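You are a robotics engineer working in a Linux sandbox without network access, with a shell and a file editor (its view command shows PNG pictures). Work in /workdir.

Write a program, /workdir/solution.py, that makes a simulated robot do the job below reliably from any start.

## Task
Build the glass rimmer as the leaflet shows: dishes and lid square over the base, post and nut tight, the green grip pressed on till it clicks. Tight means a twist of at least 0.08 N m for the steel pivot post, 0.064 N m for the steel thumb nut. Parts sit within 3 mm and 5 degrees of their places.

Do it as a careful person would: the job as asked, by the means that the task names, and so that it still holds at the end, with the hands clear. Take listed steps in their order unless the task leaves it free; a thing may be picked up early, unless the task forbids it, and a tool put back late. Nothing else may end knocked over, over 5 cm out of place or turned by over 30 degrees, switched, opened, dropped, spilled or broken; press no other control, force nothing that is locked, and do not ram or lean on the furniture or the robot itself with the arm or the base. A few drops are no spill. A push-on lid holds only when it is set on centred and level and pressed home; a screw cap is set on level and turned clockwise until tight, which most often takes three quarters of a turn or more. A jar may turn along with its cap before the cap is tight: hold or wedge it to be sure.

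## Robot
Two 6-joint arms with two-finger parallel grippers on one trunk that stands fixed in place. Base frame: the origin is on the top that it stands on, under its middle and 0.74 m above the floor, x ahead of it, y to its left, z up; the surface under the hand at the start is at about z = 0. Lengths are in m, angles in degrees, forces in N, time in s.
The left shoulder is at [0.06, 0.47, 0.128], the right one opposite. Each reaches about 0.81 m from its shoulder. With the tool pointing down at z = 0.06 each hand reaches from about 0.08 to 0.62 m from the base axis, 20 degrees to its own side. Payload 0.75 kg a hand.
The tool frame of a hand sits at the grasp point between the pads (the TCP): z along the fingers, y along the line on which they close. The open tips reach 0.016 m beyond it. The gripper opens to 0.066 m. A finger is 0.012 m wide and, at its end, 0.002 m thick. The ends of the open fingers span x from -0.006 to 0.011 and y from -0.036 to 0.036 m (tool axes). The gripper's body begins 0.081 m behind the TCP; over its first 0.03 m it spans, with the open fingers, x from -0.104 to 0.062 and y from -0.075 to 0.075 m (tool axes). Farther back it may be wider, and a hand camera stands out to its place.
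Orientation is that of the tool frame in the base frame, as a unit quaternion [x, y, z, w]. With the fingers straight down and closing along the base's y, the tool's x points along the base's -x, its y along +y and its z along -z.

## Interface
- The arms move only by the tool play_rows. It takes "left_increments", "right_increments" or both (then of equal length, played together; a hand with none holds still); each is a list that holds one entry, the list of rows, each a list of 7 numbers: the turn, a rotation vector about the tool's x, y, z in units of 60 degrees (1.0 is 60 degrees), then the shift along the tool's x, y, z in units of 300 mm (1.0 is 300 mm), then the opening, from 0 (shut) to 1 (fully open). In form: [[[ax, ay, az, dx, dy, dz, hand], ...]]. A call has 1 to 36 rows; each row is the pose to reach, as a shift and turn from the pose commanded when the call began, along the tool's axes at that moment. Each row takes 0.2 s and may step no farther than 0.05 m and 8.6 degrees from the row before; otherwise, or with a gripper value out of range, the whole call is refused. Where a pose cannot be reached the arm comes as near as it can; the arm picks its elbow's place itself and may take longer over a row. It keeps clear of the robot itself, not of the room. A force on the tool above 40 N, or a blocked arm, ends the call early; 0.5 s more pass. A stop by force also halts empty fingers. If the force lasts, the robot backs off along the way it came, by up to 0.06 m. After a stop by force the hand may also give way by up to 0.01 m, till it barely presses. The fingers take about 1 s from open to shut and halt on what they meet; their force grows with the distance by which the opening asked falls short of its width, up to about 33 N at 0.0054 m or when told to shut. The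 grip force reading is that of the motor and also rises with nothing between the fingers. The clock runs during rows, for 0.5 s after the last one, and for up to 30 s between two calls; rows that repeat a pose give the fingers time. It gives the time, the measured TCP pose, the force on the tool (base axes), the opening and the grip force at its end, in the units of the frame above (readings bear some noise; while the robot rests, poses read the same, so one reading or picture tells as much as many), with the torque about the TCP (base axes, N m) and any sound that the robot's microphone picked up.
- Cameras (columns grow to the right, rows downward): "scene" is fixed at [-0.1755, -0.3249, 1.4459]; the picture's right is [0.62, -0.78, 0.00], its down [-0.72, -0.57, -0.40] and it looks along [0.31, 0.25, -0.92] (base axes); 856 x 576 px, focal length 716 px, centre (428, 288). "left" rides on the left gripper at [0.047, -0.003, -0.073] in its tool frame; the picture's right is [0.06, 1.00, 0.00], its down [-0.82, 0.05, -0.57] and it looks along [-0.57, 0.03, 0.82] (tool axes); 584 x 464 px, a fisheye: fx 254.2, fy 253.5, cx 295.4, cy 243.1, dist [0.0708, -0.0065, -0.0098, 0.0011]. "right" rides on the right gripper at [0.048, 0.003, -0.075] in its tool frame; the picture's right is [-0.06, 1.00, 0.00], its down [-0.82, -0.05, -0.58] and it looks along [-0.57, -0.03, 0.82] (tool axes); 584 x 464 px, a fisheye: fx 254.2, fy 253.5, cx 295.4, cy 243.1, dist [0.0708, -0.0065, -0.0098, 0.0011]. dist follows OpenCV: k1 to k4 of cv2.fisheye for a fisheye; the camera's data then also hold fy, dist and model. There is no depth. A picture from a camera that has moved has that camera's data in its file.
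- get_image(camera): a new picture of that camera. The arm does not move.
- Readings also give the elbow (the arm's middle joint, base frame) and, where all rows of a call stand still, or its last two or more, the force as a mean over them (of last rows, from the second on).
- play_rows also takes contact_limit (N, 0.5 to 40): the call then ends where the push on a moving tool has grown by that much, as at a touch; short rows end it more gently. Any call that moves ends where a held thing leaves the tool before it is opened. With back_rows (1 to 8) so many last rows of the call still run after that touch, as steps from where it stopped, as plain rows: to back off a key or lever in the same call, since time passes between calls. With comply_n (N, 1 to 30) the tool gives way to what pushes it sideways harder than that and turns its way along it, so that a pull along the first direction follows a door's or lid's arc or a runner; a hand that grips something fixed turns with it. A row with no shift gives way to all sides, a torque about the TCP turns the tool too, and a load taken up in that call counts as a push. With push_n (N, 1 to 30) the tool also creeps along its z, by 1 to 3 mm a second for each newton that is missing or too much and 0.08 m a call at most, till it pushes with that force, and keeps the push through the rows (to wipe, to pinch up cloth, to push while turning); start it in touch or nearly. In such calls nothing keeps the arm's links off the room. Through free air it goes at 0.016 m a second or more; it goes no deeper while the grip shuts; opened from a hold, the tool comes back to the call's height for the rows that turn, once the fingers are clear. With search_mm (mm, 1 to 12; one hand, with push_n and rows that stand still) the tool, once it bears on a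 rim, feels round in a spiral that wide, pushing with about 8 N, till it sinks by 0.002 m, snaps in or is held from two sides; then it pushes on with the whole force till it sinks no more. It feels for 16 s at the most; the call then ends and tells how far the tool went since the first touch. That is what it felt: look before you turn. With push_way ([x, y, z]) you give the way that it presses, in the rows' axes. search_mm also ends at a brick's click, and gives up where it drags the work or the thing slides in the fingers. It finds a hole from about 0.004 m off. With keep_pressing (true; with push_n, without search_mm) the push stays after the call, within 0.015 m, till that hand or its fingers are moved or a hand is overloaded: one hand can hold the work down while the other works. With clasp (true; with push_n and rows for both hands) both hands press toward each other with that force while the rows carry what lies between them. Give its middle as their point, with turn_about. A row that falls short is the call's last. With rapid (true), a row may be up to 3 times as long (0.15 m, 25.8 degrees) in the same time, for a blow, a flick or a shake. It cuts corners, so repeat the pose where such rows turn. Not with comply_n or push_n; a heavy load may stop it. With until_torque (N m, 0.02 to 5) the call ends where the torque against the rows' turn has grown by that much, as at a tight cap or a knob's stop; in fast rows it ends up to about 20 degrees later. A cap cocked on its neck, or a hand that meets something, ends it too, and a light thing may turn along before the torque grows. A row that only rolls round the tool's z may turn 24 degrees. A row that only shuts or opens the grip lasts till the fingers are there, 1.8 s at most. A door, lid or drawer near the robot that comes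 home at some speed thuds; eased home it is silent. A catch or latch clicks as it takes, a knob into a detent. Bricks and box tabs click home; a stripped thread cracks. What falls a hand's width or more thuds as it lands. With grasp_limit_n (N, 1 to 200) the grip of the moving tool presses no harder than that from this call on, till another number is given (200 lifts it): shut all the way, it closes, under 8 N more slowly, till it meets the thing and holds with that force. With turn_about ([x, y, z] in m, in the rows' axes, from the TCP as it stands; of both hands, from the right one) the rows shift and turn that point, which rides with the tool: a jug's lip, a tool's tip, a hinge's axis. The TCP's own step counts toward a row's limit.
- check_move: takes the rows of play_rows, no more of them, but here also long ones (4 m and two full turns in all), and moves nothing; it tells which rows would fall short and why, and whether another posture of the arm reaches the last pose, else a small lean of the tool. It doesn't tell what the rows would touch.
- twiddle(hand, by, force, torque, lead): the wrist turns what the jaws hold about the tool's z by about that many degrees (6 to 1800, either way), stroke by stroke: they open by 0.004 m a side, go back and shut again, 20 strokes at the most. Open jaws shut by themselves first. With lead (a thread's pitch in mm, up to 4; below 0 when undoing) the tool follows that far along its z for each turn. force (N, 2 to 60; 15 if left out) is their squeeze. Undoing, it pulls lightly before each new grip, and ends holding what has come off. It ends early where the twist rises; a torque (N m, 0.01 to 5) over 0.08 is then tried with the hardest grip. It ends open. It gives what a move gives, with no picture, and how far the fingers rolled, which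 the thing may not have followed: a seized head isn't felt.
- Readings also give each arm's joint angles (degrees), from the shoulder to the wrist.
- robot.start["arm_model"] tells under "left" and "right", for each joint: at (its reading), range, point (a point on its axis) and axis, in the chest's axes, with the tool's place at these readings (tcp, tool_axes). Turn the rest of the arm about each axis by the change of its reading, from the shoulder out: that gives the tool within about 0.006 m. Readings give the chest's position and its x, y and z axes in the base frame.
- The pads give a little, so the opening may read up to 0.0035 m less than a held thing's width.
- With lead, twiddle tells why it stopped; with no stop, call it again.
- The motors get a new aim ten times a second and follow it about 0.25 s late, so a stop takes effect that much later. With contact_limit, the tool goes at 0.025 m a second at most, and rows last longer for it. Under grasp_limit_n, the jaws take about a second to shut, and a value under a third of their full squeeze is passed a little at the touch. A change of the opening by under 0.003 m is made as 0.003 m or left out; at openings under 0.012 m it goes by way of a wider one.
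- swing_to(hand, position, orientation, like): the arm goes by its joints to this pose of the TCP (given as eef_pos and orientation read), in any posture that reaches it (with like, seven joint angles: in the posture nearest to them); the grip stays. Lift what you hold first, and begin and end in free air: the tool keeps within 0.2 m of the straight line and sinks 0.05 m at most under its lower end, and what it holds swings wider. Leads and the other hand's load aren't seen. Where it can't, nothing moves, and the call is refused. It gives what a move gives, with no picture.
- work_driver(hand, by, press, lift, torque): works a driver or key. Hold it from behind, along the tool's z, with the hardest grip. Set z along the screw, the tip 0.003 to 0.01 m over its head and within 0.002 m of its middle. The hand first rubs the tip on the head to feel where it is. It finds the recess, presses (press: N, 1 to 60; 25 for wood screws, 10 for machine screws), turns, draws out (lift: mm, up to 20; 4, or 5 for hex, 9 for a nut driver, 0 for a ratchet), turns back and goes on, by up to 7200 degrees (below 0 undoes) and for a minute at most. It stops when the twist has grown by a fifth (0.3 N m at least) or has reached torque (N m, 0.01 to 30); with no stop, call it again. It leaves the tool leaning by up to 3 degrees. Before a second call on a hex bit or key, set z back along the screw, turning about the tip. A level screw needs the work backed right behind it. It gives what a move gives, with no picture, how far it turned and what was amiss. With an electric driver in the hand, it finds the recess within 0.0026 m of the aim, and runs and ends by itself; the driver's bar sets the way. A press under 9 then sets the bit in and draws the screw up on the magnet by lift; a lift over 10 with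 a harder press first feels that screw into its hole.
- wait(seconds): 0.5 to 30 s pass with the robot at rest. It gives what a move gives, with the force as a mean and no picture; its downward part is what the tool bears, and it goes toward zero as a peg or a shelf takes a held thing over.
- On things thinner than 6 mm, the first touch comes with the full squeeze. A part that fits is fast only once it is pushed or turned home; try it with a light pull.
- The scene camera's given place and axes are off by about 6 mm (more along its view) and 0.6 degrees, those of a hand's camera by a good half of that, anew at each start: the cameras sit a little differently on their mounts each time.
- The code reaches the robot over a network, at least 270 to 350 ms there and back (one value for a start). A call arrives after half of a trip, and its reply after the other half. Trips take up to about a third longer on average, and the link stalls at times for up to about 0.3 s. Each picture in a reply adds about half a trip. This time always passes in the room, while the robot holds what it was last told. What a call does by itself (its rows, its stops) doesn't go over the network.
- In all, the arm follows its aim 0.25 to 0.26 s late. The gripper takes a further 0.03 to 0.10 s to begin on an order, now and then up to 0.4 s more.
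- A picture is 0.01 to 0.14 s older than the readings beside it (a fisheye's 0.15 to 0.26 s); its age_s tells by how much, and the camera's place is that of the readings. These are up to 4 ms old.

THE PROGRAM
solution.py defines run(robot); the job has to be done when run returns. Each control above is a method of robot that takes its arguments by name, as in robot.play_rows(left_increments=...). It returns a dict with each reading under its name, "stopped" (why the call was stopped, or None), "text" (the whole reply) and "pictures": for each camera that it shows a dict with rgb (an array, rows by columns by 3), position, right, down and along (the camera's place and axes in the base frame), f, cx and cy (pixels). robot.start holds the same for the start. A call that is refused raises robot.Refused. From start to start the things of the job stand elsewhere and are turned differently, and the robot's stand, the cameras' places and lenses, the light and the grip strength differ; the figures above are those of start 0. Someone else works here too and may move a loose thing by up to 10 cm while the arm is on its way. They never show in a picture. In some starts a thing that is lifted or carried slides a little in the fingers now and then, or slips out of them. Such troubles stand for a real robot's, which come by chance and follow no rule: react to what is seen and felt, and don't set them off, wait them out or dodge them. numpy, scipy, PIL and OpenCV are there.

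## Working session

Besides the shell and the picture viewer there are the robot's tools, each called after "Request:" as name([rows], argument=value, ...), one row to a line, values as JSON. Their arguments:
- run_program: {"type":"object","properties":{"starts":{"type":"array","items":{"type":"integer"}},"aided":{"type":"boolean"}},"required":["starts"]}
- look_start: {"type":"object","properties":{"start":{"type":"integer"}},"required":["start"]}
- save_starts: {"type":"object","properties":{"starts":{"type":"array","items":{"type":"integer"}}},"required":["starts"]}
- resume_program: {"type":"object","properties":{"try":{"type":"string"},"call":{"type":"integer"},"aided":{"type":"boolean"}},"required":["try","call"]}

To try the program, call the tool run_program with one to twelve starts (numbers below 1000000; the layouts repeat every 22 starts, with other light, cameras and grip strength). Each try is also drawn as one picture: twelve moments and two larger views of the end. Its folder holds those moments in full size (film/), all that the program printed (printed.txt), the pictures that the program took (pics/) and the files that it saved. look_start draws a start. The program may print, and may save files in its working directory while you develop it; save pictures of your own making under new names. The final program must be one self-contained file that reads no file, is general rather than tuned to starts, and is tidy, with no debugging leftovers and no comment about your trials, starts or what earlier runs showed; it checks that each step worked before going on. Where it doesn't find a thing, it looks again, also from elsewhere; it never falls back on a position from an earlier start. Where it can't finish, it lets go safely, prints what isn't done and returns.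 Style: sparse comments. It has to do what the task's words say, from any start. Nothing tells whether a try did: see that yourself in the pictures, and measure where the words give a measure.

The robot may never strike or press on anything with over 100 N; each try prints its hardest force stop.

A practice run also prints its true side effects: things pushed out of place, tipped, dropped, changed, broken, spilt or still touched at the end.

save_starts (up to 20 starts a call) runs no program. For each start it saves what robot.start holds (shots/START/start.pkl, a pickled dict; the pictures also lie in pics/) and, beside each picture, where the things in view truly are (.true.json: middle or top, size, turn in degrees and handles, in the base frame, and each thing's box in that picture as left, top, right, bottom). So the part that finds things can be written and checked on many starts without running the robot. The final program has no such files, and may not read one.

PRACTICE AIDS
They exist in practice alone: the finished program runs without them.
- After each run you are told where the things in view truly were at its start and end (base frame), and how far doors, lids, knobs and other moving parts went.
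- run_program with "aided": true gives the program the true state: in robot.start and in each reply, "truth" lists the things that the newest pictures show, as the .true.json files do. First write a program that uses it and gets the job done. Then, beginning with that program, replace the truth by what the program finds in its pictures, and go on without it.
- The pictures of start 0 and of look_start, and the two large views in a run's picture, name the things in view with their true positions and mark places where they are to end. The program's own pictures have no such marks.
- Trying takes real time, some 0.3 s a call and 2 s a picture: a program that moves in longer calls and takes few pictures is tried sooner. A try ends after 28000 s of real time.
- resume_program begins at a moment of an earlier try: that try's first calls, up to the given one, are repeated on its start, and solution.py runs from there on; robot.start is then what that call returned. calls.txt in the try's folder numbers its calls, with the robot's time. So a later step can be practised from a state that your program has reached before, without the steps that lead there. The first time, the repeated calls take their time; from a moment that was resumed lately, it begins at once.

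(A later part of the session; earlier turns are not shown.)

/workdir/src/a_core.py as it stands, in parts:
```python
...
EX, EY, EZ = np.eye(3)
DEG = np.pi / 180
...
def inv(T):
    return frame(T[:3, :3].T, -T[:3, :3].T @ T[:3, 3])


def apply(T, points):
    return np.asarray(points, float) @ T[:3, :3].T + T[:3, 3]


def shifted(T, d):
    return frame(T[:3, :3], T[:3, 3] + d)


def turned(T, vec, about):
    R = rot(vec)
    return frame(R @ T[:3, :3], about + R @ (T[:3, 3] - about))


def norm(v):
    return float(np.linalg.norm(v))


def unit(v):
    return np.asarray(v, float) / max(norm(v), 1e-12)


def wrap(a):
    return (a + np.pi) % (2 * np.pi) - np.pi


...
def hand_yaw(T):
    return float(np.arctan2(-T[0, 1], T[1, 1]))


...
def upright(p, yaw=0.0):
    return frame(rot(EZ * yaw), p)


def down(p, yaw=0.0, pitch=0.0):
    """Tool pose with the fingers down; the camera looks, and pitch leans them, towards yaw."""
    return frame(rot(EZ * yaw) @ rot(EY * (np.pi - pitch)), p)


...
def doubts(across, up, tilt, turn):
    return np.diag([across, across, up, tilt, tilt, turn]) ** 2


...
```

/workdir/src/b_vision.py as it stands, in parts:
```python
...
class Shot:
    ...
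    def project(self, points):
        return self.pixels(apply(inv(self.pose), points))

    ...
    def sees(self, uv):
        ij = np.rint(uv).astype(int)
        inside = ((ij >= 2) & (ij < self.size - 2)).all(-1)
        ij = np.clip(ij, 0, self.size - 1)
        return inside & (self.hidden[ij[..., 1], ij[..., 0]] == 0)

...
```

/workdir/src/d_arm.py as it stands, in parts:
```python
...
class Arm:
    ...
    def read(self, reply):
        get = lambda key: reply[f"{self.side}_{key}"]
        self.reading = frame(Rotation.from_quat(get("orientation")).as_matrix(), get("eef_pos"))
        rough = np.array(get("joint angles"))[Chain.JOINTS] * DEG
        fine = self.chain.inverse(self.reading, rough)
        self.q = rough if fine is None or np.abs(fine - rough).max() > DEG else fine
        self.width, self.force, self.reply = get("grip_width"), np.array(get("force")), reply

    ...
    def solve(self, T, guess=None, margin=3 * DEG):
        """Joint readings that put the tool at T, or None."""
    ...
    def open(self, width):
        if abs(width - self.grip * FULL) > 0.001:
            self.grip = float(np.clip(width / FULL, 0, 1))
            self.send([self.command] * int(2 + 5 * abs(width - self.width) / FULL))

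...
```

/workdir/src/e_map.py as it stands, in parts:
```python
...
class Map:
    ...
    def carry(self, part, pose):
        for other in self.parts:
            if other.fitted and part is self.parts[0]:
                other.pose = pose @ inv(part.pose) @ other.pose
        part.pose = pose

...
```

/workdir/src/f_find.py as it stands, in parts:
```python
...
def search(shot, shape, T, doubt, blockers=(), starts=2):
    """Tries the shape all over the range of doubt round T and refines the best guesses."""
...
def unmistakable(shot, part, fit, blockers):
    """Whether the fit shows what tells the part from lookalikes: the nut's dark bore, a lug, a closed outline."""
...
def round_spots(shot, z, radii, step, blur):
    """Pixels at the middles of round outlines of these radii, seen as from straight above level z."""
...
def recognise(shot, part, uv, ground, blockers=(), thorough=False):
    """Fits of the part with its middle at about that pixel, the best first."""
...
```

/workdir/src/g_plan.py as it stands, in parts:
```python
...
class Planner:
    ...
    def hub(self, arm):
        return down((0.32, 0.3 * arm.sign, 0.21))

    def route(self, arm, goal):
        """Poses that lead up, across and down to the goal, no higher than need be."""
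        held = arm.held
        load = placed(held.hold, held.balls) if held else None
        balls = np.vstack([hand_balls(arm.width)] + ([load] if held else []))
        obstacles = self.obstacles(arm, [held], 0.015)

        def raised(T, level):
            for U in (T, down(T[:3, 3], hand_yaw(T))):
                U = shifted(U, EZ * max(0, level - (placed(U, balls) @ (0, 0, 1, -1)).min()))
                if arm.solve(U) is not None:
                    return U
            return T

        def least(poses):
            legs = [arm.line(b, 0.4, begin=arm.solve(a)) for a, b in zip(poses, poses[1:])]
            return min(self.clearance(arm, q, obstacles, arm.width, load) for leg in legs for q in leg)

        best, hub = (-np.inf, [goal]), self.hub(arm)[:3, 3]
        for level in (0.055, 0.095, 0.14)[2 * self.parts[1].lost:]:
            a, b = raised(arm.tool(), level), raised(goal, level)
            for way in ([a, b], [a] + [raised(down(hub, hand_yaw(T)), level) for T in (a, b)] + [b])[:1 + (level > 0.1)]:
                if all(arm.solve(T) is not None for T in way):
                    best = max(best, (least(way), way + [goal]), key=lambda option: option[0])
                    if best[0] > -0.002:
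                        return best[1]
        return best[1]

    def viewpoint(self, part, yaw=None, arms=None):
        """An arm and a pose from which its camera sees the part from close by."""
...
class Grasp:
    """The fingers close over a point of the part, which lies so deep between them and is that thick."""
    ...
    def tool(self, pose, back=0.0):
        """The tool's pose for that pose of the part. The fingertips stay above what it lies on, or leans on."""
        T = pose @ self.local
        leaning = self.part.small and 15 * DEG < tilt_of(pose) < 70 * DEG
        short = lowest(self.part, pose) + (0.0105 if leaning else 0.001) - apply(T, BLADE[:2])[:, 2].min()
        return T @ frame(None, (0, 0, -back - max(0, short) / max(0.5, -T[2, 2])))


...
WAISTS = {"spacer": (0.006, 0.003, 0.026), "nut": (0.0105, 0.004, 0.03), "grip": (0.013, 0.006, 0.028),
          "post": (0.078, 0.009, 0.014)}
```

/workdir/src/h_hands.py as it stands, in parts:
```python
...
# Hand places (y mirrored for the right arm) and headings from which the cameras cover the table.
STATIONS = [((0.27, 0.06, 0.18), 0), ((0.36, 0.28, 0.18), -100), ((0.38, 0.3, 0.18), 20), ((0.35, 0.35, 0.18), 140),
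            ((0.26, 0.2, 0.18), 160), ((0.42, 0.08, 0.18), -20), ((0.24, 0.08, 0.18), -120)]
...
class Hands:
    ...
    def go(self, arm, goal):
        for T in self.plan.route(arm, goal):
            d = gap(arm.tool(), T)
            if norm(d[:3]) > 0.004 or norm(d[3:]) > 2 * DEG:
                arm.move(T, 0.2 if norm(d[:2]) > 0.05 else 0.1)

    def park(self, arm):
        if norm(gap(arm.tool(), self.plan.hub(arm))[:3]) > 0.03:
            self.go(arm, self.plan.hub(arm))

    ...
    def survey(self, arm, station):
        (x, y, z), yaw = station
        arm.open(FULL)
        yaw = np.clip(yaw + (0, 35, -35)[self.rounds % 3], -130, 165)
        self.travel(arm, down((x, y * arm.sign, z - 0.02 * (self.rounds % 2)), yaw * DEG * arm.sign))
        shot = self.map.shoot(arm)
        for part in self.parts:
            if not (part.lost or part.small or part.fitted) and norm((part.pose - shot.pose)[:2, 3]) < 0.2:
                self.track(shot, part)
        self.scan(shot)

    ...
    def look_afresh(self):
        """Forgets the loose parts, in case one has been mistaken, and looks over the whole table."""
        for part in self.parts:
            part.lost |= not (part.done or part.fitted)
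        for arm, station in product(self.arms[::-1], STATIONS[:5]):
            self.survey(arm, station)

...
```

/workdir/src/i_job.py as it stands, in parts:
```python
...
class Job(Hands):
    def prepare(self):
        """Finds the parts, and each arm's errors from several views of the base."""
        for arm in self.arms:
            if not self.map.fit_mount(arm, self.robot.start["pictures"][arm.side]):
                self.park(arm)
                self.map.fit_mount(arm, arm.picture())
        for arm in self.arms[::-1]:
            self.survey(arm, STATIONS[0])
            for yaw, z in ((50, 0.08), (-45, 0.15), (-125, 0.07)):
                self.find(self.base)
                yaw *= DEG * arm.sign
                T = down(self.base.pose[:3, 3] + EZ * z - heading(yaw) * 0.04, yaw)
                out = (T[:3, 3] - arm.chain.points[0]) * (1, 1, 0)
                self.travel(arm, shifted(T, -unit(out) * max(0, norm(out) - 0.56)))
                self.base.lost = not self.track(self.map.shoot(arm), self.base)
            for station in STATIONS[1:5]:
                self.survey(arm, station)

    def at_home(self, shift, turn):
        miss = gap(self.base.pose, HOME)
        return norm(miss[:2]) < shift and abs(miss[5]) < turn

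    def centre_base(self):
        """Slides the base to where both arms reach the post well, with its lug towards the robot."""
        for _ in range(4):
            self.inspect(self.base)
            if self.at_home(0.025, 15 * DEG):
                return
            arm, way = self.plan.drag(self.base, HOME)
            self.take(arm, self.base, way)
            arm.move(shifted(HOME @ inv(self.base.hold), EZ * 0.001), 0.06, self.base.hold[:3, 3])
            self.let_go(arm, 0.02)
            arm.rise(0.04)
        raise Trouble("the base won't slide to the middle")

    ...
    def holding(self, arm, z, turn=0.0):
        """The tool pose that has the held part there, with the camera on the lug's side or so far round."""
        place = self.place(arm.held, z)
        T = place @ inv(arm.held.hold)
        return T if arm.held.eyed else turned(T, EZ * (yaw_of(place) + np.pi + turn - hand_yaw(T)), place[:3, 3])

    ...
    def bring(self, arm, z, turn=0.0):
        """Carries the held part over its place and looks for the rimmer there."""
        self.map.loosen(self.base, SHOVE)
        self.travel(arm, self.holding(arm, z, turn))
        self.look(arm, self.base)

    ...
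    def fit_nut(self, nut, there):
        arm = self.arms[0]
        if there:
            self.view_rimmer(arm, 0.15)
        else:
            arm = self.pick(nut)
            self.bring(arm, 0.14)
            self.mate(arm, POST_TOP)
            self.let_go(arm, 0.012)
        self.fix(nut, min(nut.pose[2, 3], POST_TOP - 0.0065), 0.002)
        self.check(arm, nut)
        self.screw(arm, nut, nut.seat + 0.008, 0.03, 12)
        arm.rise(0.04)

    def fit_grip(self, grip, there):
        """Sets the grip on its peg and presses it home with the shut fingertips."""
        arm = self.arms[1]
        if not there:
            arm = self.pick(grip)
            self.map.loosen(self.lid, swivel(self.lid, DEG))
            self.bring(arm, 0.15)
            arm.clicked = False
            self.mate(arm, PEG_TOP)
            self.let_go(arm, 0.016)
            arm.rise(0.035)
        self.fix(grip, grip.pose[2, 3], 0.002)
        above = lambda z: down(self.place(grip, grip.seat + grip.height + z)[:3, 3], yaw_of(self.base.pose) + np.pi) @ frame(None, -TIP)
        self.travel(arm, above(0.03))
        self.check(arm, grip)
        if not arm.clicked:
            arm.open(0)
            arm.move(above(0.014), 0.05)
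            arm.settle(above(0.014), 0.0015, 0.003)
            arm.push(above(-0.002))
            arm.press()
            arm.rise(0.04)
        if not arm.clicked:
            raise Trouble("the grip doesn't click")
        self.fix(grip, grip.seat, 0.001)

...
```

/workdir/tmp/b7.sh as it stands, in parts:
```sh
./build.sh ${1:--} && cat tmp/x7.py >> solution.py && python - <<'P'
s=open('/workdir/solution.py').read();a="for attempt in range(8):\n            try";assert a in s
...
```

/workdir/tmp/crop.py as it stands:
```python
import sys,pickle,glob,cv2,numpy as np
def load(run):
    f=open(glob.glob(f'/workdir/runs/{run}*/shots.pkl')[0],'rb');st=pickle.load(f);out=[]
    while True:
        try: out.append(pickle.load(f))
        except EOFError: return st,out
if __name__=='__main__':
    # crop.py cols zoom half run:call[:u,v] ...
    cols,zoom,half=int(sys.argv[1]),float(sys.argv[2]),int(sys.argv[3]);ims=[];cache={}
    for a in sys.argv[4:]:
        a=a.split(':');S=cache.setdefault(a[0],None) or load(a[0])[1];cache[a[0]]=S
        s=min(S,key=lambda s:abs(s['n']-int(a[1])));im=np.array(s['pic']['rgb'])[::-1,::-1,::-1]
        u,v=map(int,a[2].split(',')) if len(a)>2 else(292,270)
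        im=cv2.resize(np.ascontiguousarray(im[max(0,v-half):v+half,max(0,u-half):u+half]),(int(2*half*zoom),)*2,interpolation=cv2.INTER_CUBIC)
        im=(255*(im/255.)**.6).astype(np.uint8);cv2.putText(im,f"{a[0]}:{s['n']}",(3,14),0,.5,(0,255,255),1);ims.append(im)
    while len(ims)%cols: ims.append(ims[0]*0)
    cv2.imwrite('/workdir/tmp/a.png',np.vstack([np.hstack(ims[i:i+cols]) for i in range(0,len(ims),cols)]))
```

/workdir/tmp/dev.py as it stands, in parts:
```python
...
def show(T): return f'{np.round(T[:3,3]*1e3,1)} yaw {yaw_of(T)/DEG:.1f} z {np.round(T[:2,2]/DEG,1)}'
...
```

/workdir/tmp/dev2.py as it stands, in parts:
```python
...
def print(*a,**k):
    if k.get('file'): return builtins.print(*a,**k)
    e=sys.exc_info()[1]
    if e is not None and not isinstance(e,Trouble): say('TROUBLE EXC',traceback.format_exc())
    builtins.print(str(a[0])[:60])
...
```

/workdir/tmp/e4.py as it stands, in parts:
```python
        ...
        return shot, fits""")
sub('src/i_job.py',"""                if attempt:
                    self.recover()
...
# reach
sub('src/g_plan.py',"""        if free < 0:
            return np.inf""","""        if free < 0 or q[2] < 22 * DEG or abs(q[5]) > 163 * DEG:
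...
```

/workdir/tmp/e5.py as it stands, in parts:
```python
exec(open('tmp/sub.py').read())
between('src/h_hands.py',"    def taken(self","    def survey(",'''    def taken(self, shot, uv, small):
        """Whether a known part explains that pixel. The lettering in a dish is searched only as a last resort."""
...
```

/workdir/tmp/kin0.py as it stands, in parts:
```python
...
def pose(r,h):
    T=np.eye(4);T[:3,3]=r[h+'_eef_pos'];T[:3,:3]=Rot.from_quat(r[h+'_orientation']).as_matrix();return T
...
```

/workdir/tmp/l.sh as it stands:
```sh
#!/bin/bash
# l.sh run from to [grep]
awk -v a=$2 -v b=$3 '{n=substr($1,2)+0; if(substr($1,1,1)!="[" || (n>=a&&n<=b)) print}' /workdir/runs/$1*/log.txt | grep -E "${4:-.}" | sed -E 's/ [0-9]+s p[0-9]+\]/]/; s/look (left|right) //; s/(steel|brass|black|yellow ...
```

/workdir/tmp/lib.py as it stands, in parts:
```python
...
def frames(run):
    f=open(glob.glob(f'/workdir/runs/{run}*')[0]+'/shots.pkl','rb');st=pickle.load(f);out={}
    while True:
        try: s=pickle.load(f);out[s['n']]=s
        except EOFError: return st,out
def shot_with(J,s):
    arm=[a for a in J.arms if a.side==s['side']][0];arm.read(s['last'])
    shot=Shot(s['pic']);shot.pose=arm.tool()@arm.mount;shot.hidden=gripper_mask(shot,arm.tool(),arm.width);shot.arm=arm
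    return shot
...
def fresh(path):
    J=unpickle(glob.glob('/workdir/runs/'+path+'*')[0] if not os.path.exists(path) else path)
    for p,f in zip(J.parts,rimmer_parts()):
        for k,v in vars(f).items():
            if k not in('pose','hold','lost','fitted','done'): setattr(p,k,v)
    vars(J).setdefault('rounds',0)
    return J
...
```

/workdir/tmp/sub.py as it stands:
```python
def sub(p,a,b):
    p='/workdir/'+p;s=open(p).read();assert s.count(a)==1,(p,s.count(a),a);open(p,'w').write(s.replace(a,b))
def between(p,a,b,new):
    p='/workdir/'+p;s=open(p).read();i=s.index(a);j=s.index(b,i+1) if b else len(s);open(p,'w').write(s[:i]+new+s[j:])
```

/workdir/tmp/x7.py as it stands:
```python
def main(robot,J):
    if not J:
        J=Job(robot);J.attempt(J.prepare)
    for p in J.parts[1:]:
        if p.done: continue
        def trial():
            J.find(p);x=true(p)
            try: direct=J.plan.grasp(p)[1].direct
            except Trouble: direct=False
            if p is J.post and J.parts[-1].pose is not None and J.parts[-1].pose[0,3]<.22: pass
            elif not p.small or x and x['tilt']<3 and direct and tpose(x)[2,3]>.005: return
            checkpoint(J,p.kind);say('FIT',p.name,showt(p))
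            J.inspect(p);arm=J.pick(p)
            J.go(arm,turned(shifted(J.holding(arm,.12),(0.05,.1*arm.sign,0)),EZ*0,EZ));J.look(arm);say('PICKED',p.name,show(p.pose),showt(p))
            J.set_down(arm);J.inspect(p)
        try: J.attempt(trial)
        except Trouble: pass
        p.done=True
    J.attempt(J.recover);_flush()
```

```bash
cd /workdir && W=420 tmp/l.sh 039_start54 196 203; sed -n 197,204p runs/039_start54/calls.txt; cat > tmp/t9.py <<'E'
exec(open('/workdir/tmp/lib.py').read())
J=fresh('039_start54/ck_grip_197');arm=J.arms[1];p=J.parts[-1]
_,T=J.plan.viewpoint(p);print(show(T),hand_yaw(T)/DEG,np.round(arm.solve(T)/DEG));arm.q=arm.solve(T)
_,U=J.plan.viewpoint(p,hand_yaw(T)+np.pi,[arm]);print(show(U),hand_yaw(U)/DEG,np.round(arm.solve(U)/DEG))
for W in J.plan.route(arm,U): print('  ',show(W),round(hand_yaw(W)/DEG),np.round(arm.solve(W)/DEG))
# leaning holds at the rimmer
for p,z in ((J.parts[4],.135),(J.parts[4],.036),(J.parts[10],.14),(J.parts[11],.15),(J.post,.05)):
  for arm in J.arms:
    worst=[]
    for lean in (-20,-10,0,10,20):
        bad=0
        for dx,dy,a in product((-.025,.025),(-.025,.025),(-25,0,15)):
            J.map.carry(J.base,upright((.282+dx,dy,0),np.pi+a*DEG));J.lid.pose=shifted(J.base.pose,EZ*.092)
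            zz,bite,th=WAISTS[p.kind];p.hold=inv(Grasp(p,EZ*zz,0,bite,th,lean*DEG).local);arm.held=p
            q=arm.solve(J.holding(arm,z));bad+=q is None or q[2]<20*DEG
        worst.append(bad)
    print(p.kind,z,arm.side,worst)
E
python tmp/t9.py
```

```text
[197] == checkpoint grip
[197] FIT grip [185 -453 4.] yaw -89.0 88
[197] INSPECT grip
[199] > play_rows {} head pan, : [-2.7, 60.3]
[202] > play_rows {} right hand out of reach, approached as far as the arm can: row 10 (row 10: the arm would meet the robot's body; short by 0.001 m and 3.0 rees) | head pan, : [-2.7, 60.3]
[203] > play_rows {} right hand out of reach, approached as far as the arm can: row 3 (row 3: the arm would meet the robot's body; short by 0.001 m and 4.0 rees) | head pan, : [-2.7, 60.3]
197 515.3 s check_move
198 515.8 s check_move
199 518.9 s play_rows
200 519.2 s get_image
201 520.2 s check_move
202 523.2 s play_rows
203 524.6 s play_rows
204 525.9 s play_rows
[ 196.  -452.9   74.2] yaw -0.1 z [-19.6   0. ] -0.12377961270541396 [  4. -19. 144.   3.  76.   5.]
[ 193.5 -457.9  124.4] yaw 0.0 z [-0.  0.] 149.87622038729458 [   5.  -42.  145.    1.   77. -144.]
   [ 196.  -452.9   74.2] yaw -0.1 z [-19.6   0. ] 0 [  4. -19. 144.   3.  76.   5.]
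   [ 193.5 -457.9  124.4] yaw 0.0 z [-0.  0.] 150 [   5.  -42.  145.    1.   77. -144.]
   [ 193.5 -457.9  124.4] yaw 0.0 z [-0.  0.] 150 [   5.  -42.  145.    1.   77. -144.]
spacer 0.135 left [np.int64(0), np.int64(0), np.int64(0), np.int64(0), np.int64(0)]
spacer 0.135 right [np.int64(0), np.int64(0), np.int64(0), np.int64(1), np.int64(1)]
spacer 0.036 left [np.int64(0), np.int64(0), np.int64(0), np.int64(0), np.int64(0)]
spacer 0.036 right [np.int64(0), np.int64(0), np.int64(0), np.int64(0), np.int64(0)]
nut 0.14 left [np.int64(0), np.int64(0), np.int64(0), np.int64(0), np.int64(0)]
nut 0.14 right [np.int64(0), np.int64(0), np.int64(0), np.int64(1), np.int64(2)]
grip 0.15 left [np.int64(6), np.int64(4), np.int64(3), np.int64(0), np.int64(0)]
grip 0.15 right [np.int64(6), np.int64(4), np.int64(3), np.int64(0), np.int64(0)]
post 0.05 left [np.int64(0), np.int64(0), np.int64(0), np.int64(0), np.int64(0)]
post 0.05 right [np.int64(0), np.int64(0), np.int64(0), np.int64(0), np.int64(0)]
```

```bash
cd /workdir && cat > tmp/t4.py <<'E'
exec(open('/workdir/tmp/lib.py').read())
st,F=frames('039_start60');J=fresh('039_start60/ck_nut');nut=J.parts[10];T=nut.pose;c=apply(T,nut.middle);print(show(T))
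FAIR=.3
for n in F:
    s=shot_with(J,F[n]);uv=s.project(c)
    if s.sees(uv) and norm(c-s.pose[:3,3])<.36 and n<137:
        sp=round_spots(s,0.02,(0.012, 0.0145), 0.001, 0.0015);d=[norm(a-uv) for a in sp];k=np.argmin(d)
        f=search(s,nut.shape,T,doubts(.004,.003,3*DEG,3*DEG));R=recognise(s,nut,sp[k],.008)
        print(n,s.arm.side[0],round(norm(c-s.pose[:3,3]),2),'view',round(np.arccos(unit(s.pose[:3,3]-c)@T[:3,2])/DEG),'spot',k,round(d[k]),f'score {f.score:.2f} seen {f.seen:.2f}',unmistakable(s,nut,f,()),[f'{r.score:.2f}{"*"*int(r.sure)}' for r in R[:2]])
E
python tmp/t4.py
```

```text
[187.2 209.9  10.4] yaw 6.1 z [-43.9   1.8]
16 r 0.33 view 86 spot 7 92 score 0.54 seen 1.00 False []
30 l 0.28 view 67 spot 8 3 score 0.43 seen 1.00 True ['0.38', '0.32']
34 l 0.27 view 53 spot 8 9 score 0.46 seen 0.44 False ['0.44', '0.40']
42 l 0.34 view 90 spot 7 3 score 0.50 seen 1.00 False ['0.51', '0.47']
45 l 0.27 view 77 spot 10 3 score 0.51 seen 1.00 False ['0.54', '0.33']
50 l 0.29 view 67 spot 8 2 score 0.43 seen 1.00 True ['0.39', '0.36']
56 l 0.26 view 70 spot 2 7 score 0.48 seen 1.00 True ['0.48*', '0.40']
69 l 0.27 view 77 spot 11 4 score 0.46 seen 1.00 False ['0.48', '0.45']
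90 l 0.33 view 90 spot 8 4 score 0.48 seen 1.00 False ['0.45', '0.43']
96 l 0.29 view 72 spot 9 2 score 0.48 seen 1.00 True ['0.48', '0.45']
115 l 0.25 view 80 spot 10 1 score 0.51 seen 1.00 False ['0.51', '0.52']
124 l 0.29 view 85 spot 6 5 score 0.54 seen 1.00 False ['0.54', '0.51']
136 l 0.29 view 72 spot 8 2 score 0.49 seen 1.00 True ['0.47', '0.36']
```

```bash
cd /workdir && cat > tmp/e6.py <<'E'
exec(open('tmp/sub.py').read())
between('src/h_hands.py',"STATIONS = ","NUDGE = ","""STATIONS = [((0.27, 0.06, 0.18), 0), ((0.17, 0.19, 0.17), 15), ((0.36, 0.28, 0.18), -100), ((0.38, 0.3, 0.18), 20),
            ((0.35, 0.35, 0.18), 140), ((0.26, 0.2, 0.18), 160), ((0.42, 0.08, 0.18), -20), ((0.24, 0.08, 0.18), -120)]
""")
sub('src/h_hands.py',"STATIONS[:5]","STATIONS[:6]")
sub('src/i_job.py',"STATIONS[1:5]","STATIONS[1:6]")
sub('src/h_hands.py',"np.clip(yaw + (0, 35, -35)[self.rounds % 3], -130, 165)","np.clip(yaw + (0, 30, -30)[self.rounds % 3], -110, 160)")
sub('src/g_plan.py',"""        best, hub = (-np.inf, [goal]), self.hub(arm)[:3, 3]
""","""        best, hub = (-np.inf, [goal]), self.hub(arm)[:3, 3]
        cramped = (min(norm((T[:3, 3] - arm.chain.points[0])[:2]) for T in (arm.tool(), goal)) < 0.22
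                   and abs(wrap(hand_yaw(goal) - hand_yaw(arm.tool()))) > 40 * DEG)
""")
sub('src/g_plan.py',"""            for way in ([a, b], [a] + [raised(down(hub, hand_yaw(T)), level) for T in (a, b)] + [b])[:1 + (level > 0.1)]:
""","""            detour = [a] + [raised(down(hub, hand_yaw(T)), level) for T in (a, b)] + [b]
            for way in [detour] * cramped + [[a, b]] + [detour] * (level > 0.1):
""")
sub('src/g_plan.py',"cramped = (min(","cramped = bool(min(")
sub('src/g_plan.py',"                   and abs(wrap(hand_yaw(goal)","                       and abs(wrap(hand_yaw(goal)")
sub('src/i_job.py',"self.at_home(0.025, 15 * DEG)","self.at_home(0.015, 12 * DEG)")
sub('src/i_job.py',"self.bring(arm, 0.15)","self.bring(arm, 0.14)")
sub('tmp/x7.py',"J.go(arm,turned(shifted(J.holding(arm,.12),(0.05,.1*arm.sign,0)),EZ*0,EZ))","J.park(arm)")
E
python tmp/e6.py; cat >> tmp/t9.py <<'E'
arm=J.arms[0];arm.held=None
for r in range(6):
  for (x,y,z),yaw in STATIONS:
    for arm in J.arms:
        q=arm.solve(down((x,y*arm.sign,z-.02*(r%2)),np.clip(yaw+(0,30,-30)[r%3],-110,160)*DEG*arm.sign))
        if q is None or abs(q[5])>165*DEG: print('bad',r,x,y,yaw,arm.side,q)
E
sed -i 's/J.parts\[11\],.15/J.parts[11],.14/; s/(-.025,.025)/(-.02,.015)/g; s/worst.append(bad)/worst.append(int(bad))/' tmp/t9.py; python tmp/t9.py
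```

```text
[ 196.  -452.9   74.2] yaw -0.1 z [-19.6   0. ] -0.12377961270541396 [  4. -19. 144.   3.  76.   5.]
[ 193.5 -457.9  124.4] yaw 0.0 z [-0.  0.] 149.87622038729458 [   5.  -42.  145.    1.   77. -144.]
   [ 196.  -452.9   74.2] yaw -0.1 z [-19.6   0. ] 0 [  4. -19. 144.   3.  76.   5.]
   [ 320. -300.  210.] yaw 0.0 z [ 0. -0.] 0 [ 33.  -9. 104.   1.  86.  34.]
   [ 320. -300.  210.] yaw 0.0 z [-0.  0.] 150 [  33.   -9.  104.    1.   85. -116.]
   [ 193.5 -457.9  124.4] yaw 0.0 z [-0.  0.] 150 [   5.  -42.  145.    1.   77. -144.]
   [ 193.5 -457.9  124.4] yaw 0.0 z [-0.  0.] 150 [   5.  -42.  145.    1.   77. -144.]
spacer 0.135 left [0, 0, 0, 0, 0]
spacer 0.135 right [0, 0, 0, 0, 0]
spacer 0.036 left [0, 0, 0, 0, 0]
spacer 0.036 right [0, 0, 0, 0, 0]
nut 0.14 left [0, 0, 0, 0, 0]
nut 0.14 right [0, 0, 0, 0, 0]
grip 0.14 left [5, 3, 0, 0, 0]
grip 0.14 right [3, 1, 0, 0, 0]
post 0.05 left [0, 0, 0, 0, 0]
post 0.05 right [0, 0, 0, 0, 0]
bad 1 0.35 0.35 140 left None
bad 1 0.35 0.35 140 right None
bad 2 0.26 0.2 160 left None
bad 2 0.26 0.2 160 right None
bad 4 0.35 0.35 140 left None
bad 4 0.35 0.35 140 right None
bad 5 0.26 0.2 160 left None
bad 5 0.26 0.2 160 right None
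```

```bash
cd /workdir && wc -l src/*.py && cat build.sh && ls runs | tail -20
```

```text
  151 src/a_core.py
  262 src/b_vision.py
  141 src/c_shapes.py
  224 src/d_arm.py
  104 src/e_map.py
  119 src/f_find.py
  233 src/g_plan.py
  281 src/h_hands.py
  449 src/i_job.py
   13 src/z_run.py
 1977 total
#!/bin/bash
# build.sh [checkpoint.pkl|-] [stop index]   (dev build);  build.sh final
cd /workdir
if [ "$1" = final ]; then cat src/*.py > solution.py; else
cat src/[a-y]*.py tmp/dev.py tmp/dev2.py > solution.py
if [ -n "$1" -a "$1" != - ]; then echo "RESUME='$(base64 -w0 $1)'" >> solution.py; else echo "RESUME=None" >> solution.py; fi
echo "STOP=${2:-0}" >> solution.py; fi
python -c "import solution" && echo built
035_start14
035_start18
035_start21
036_start10
036_start16
036_start4
036_start9
037_start10
038_start44
038_start47
038_start48
038_start51
038_start53
038_start54
038_start57
038_start60
039_start54
039_start57
039_start60
039_start82
```

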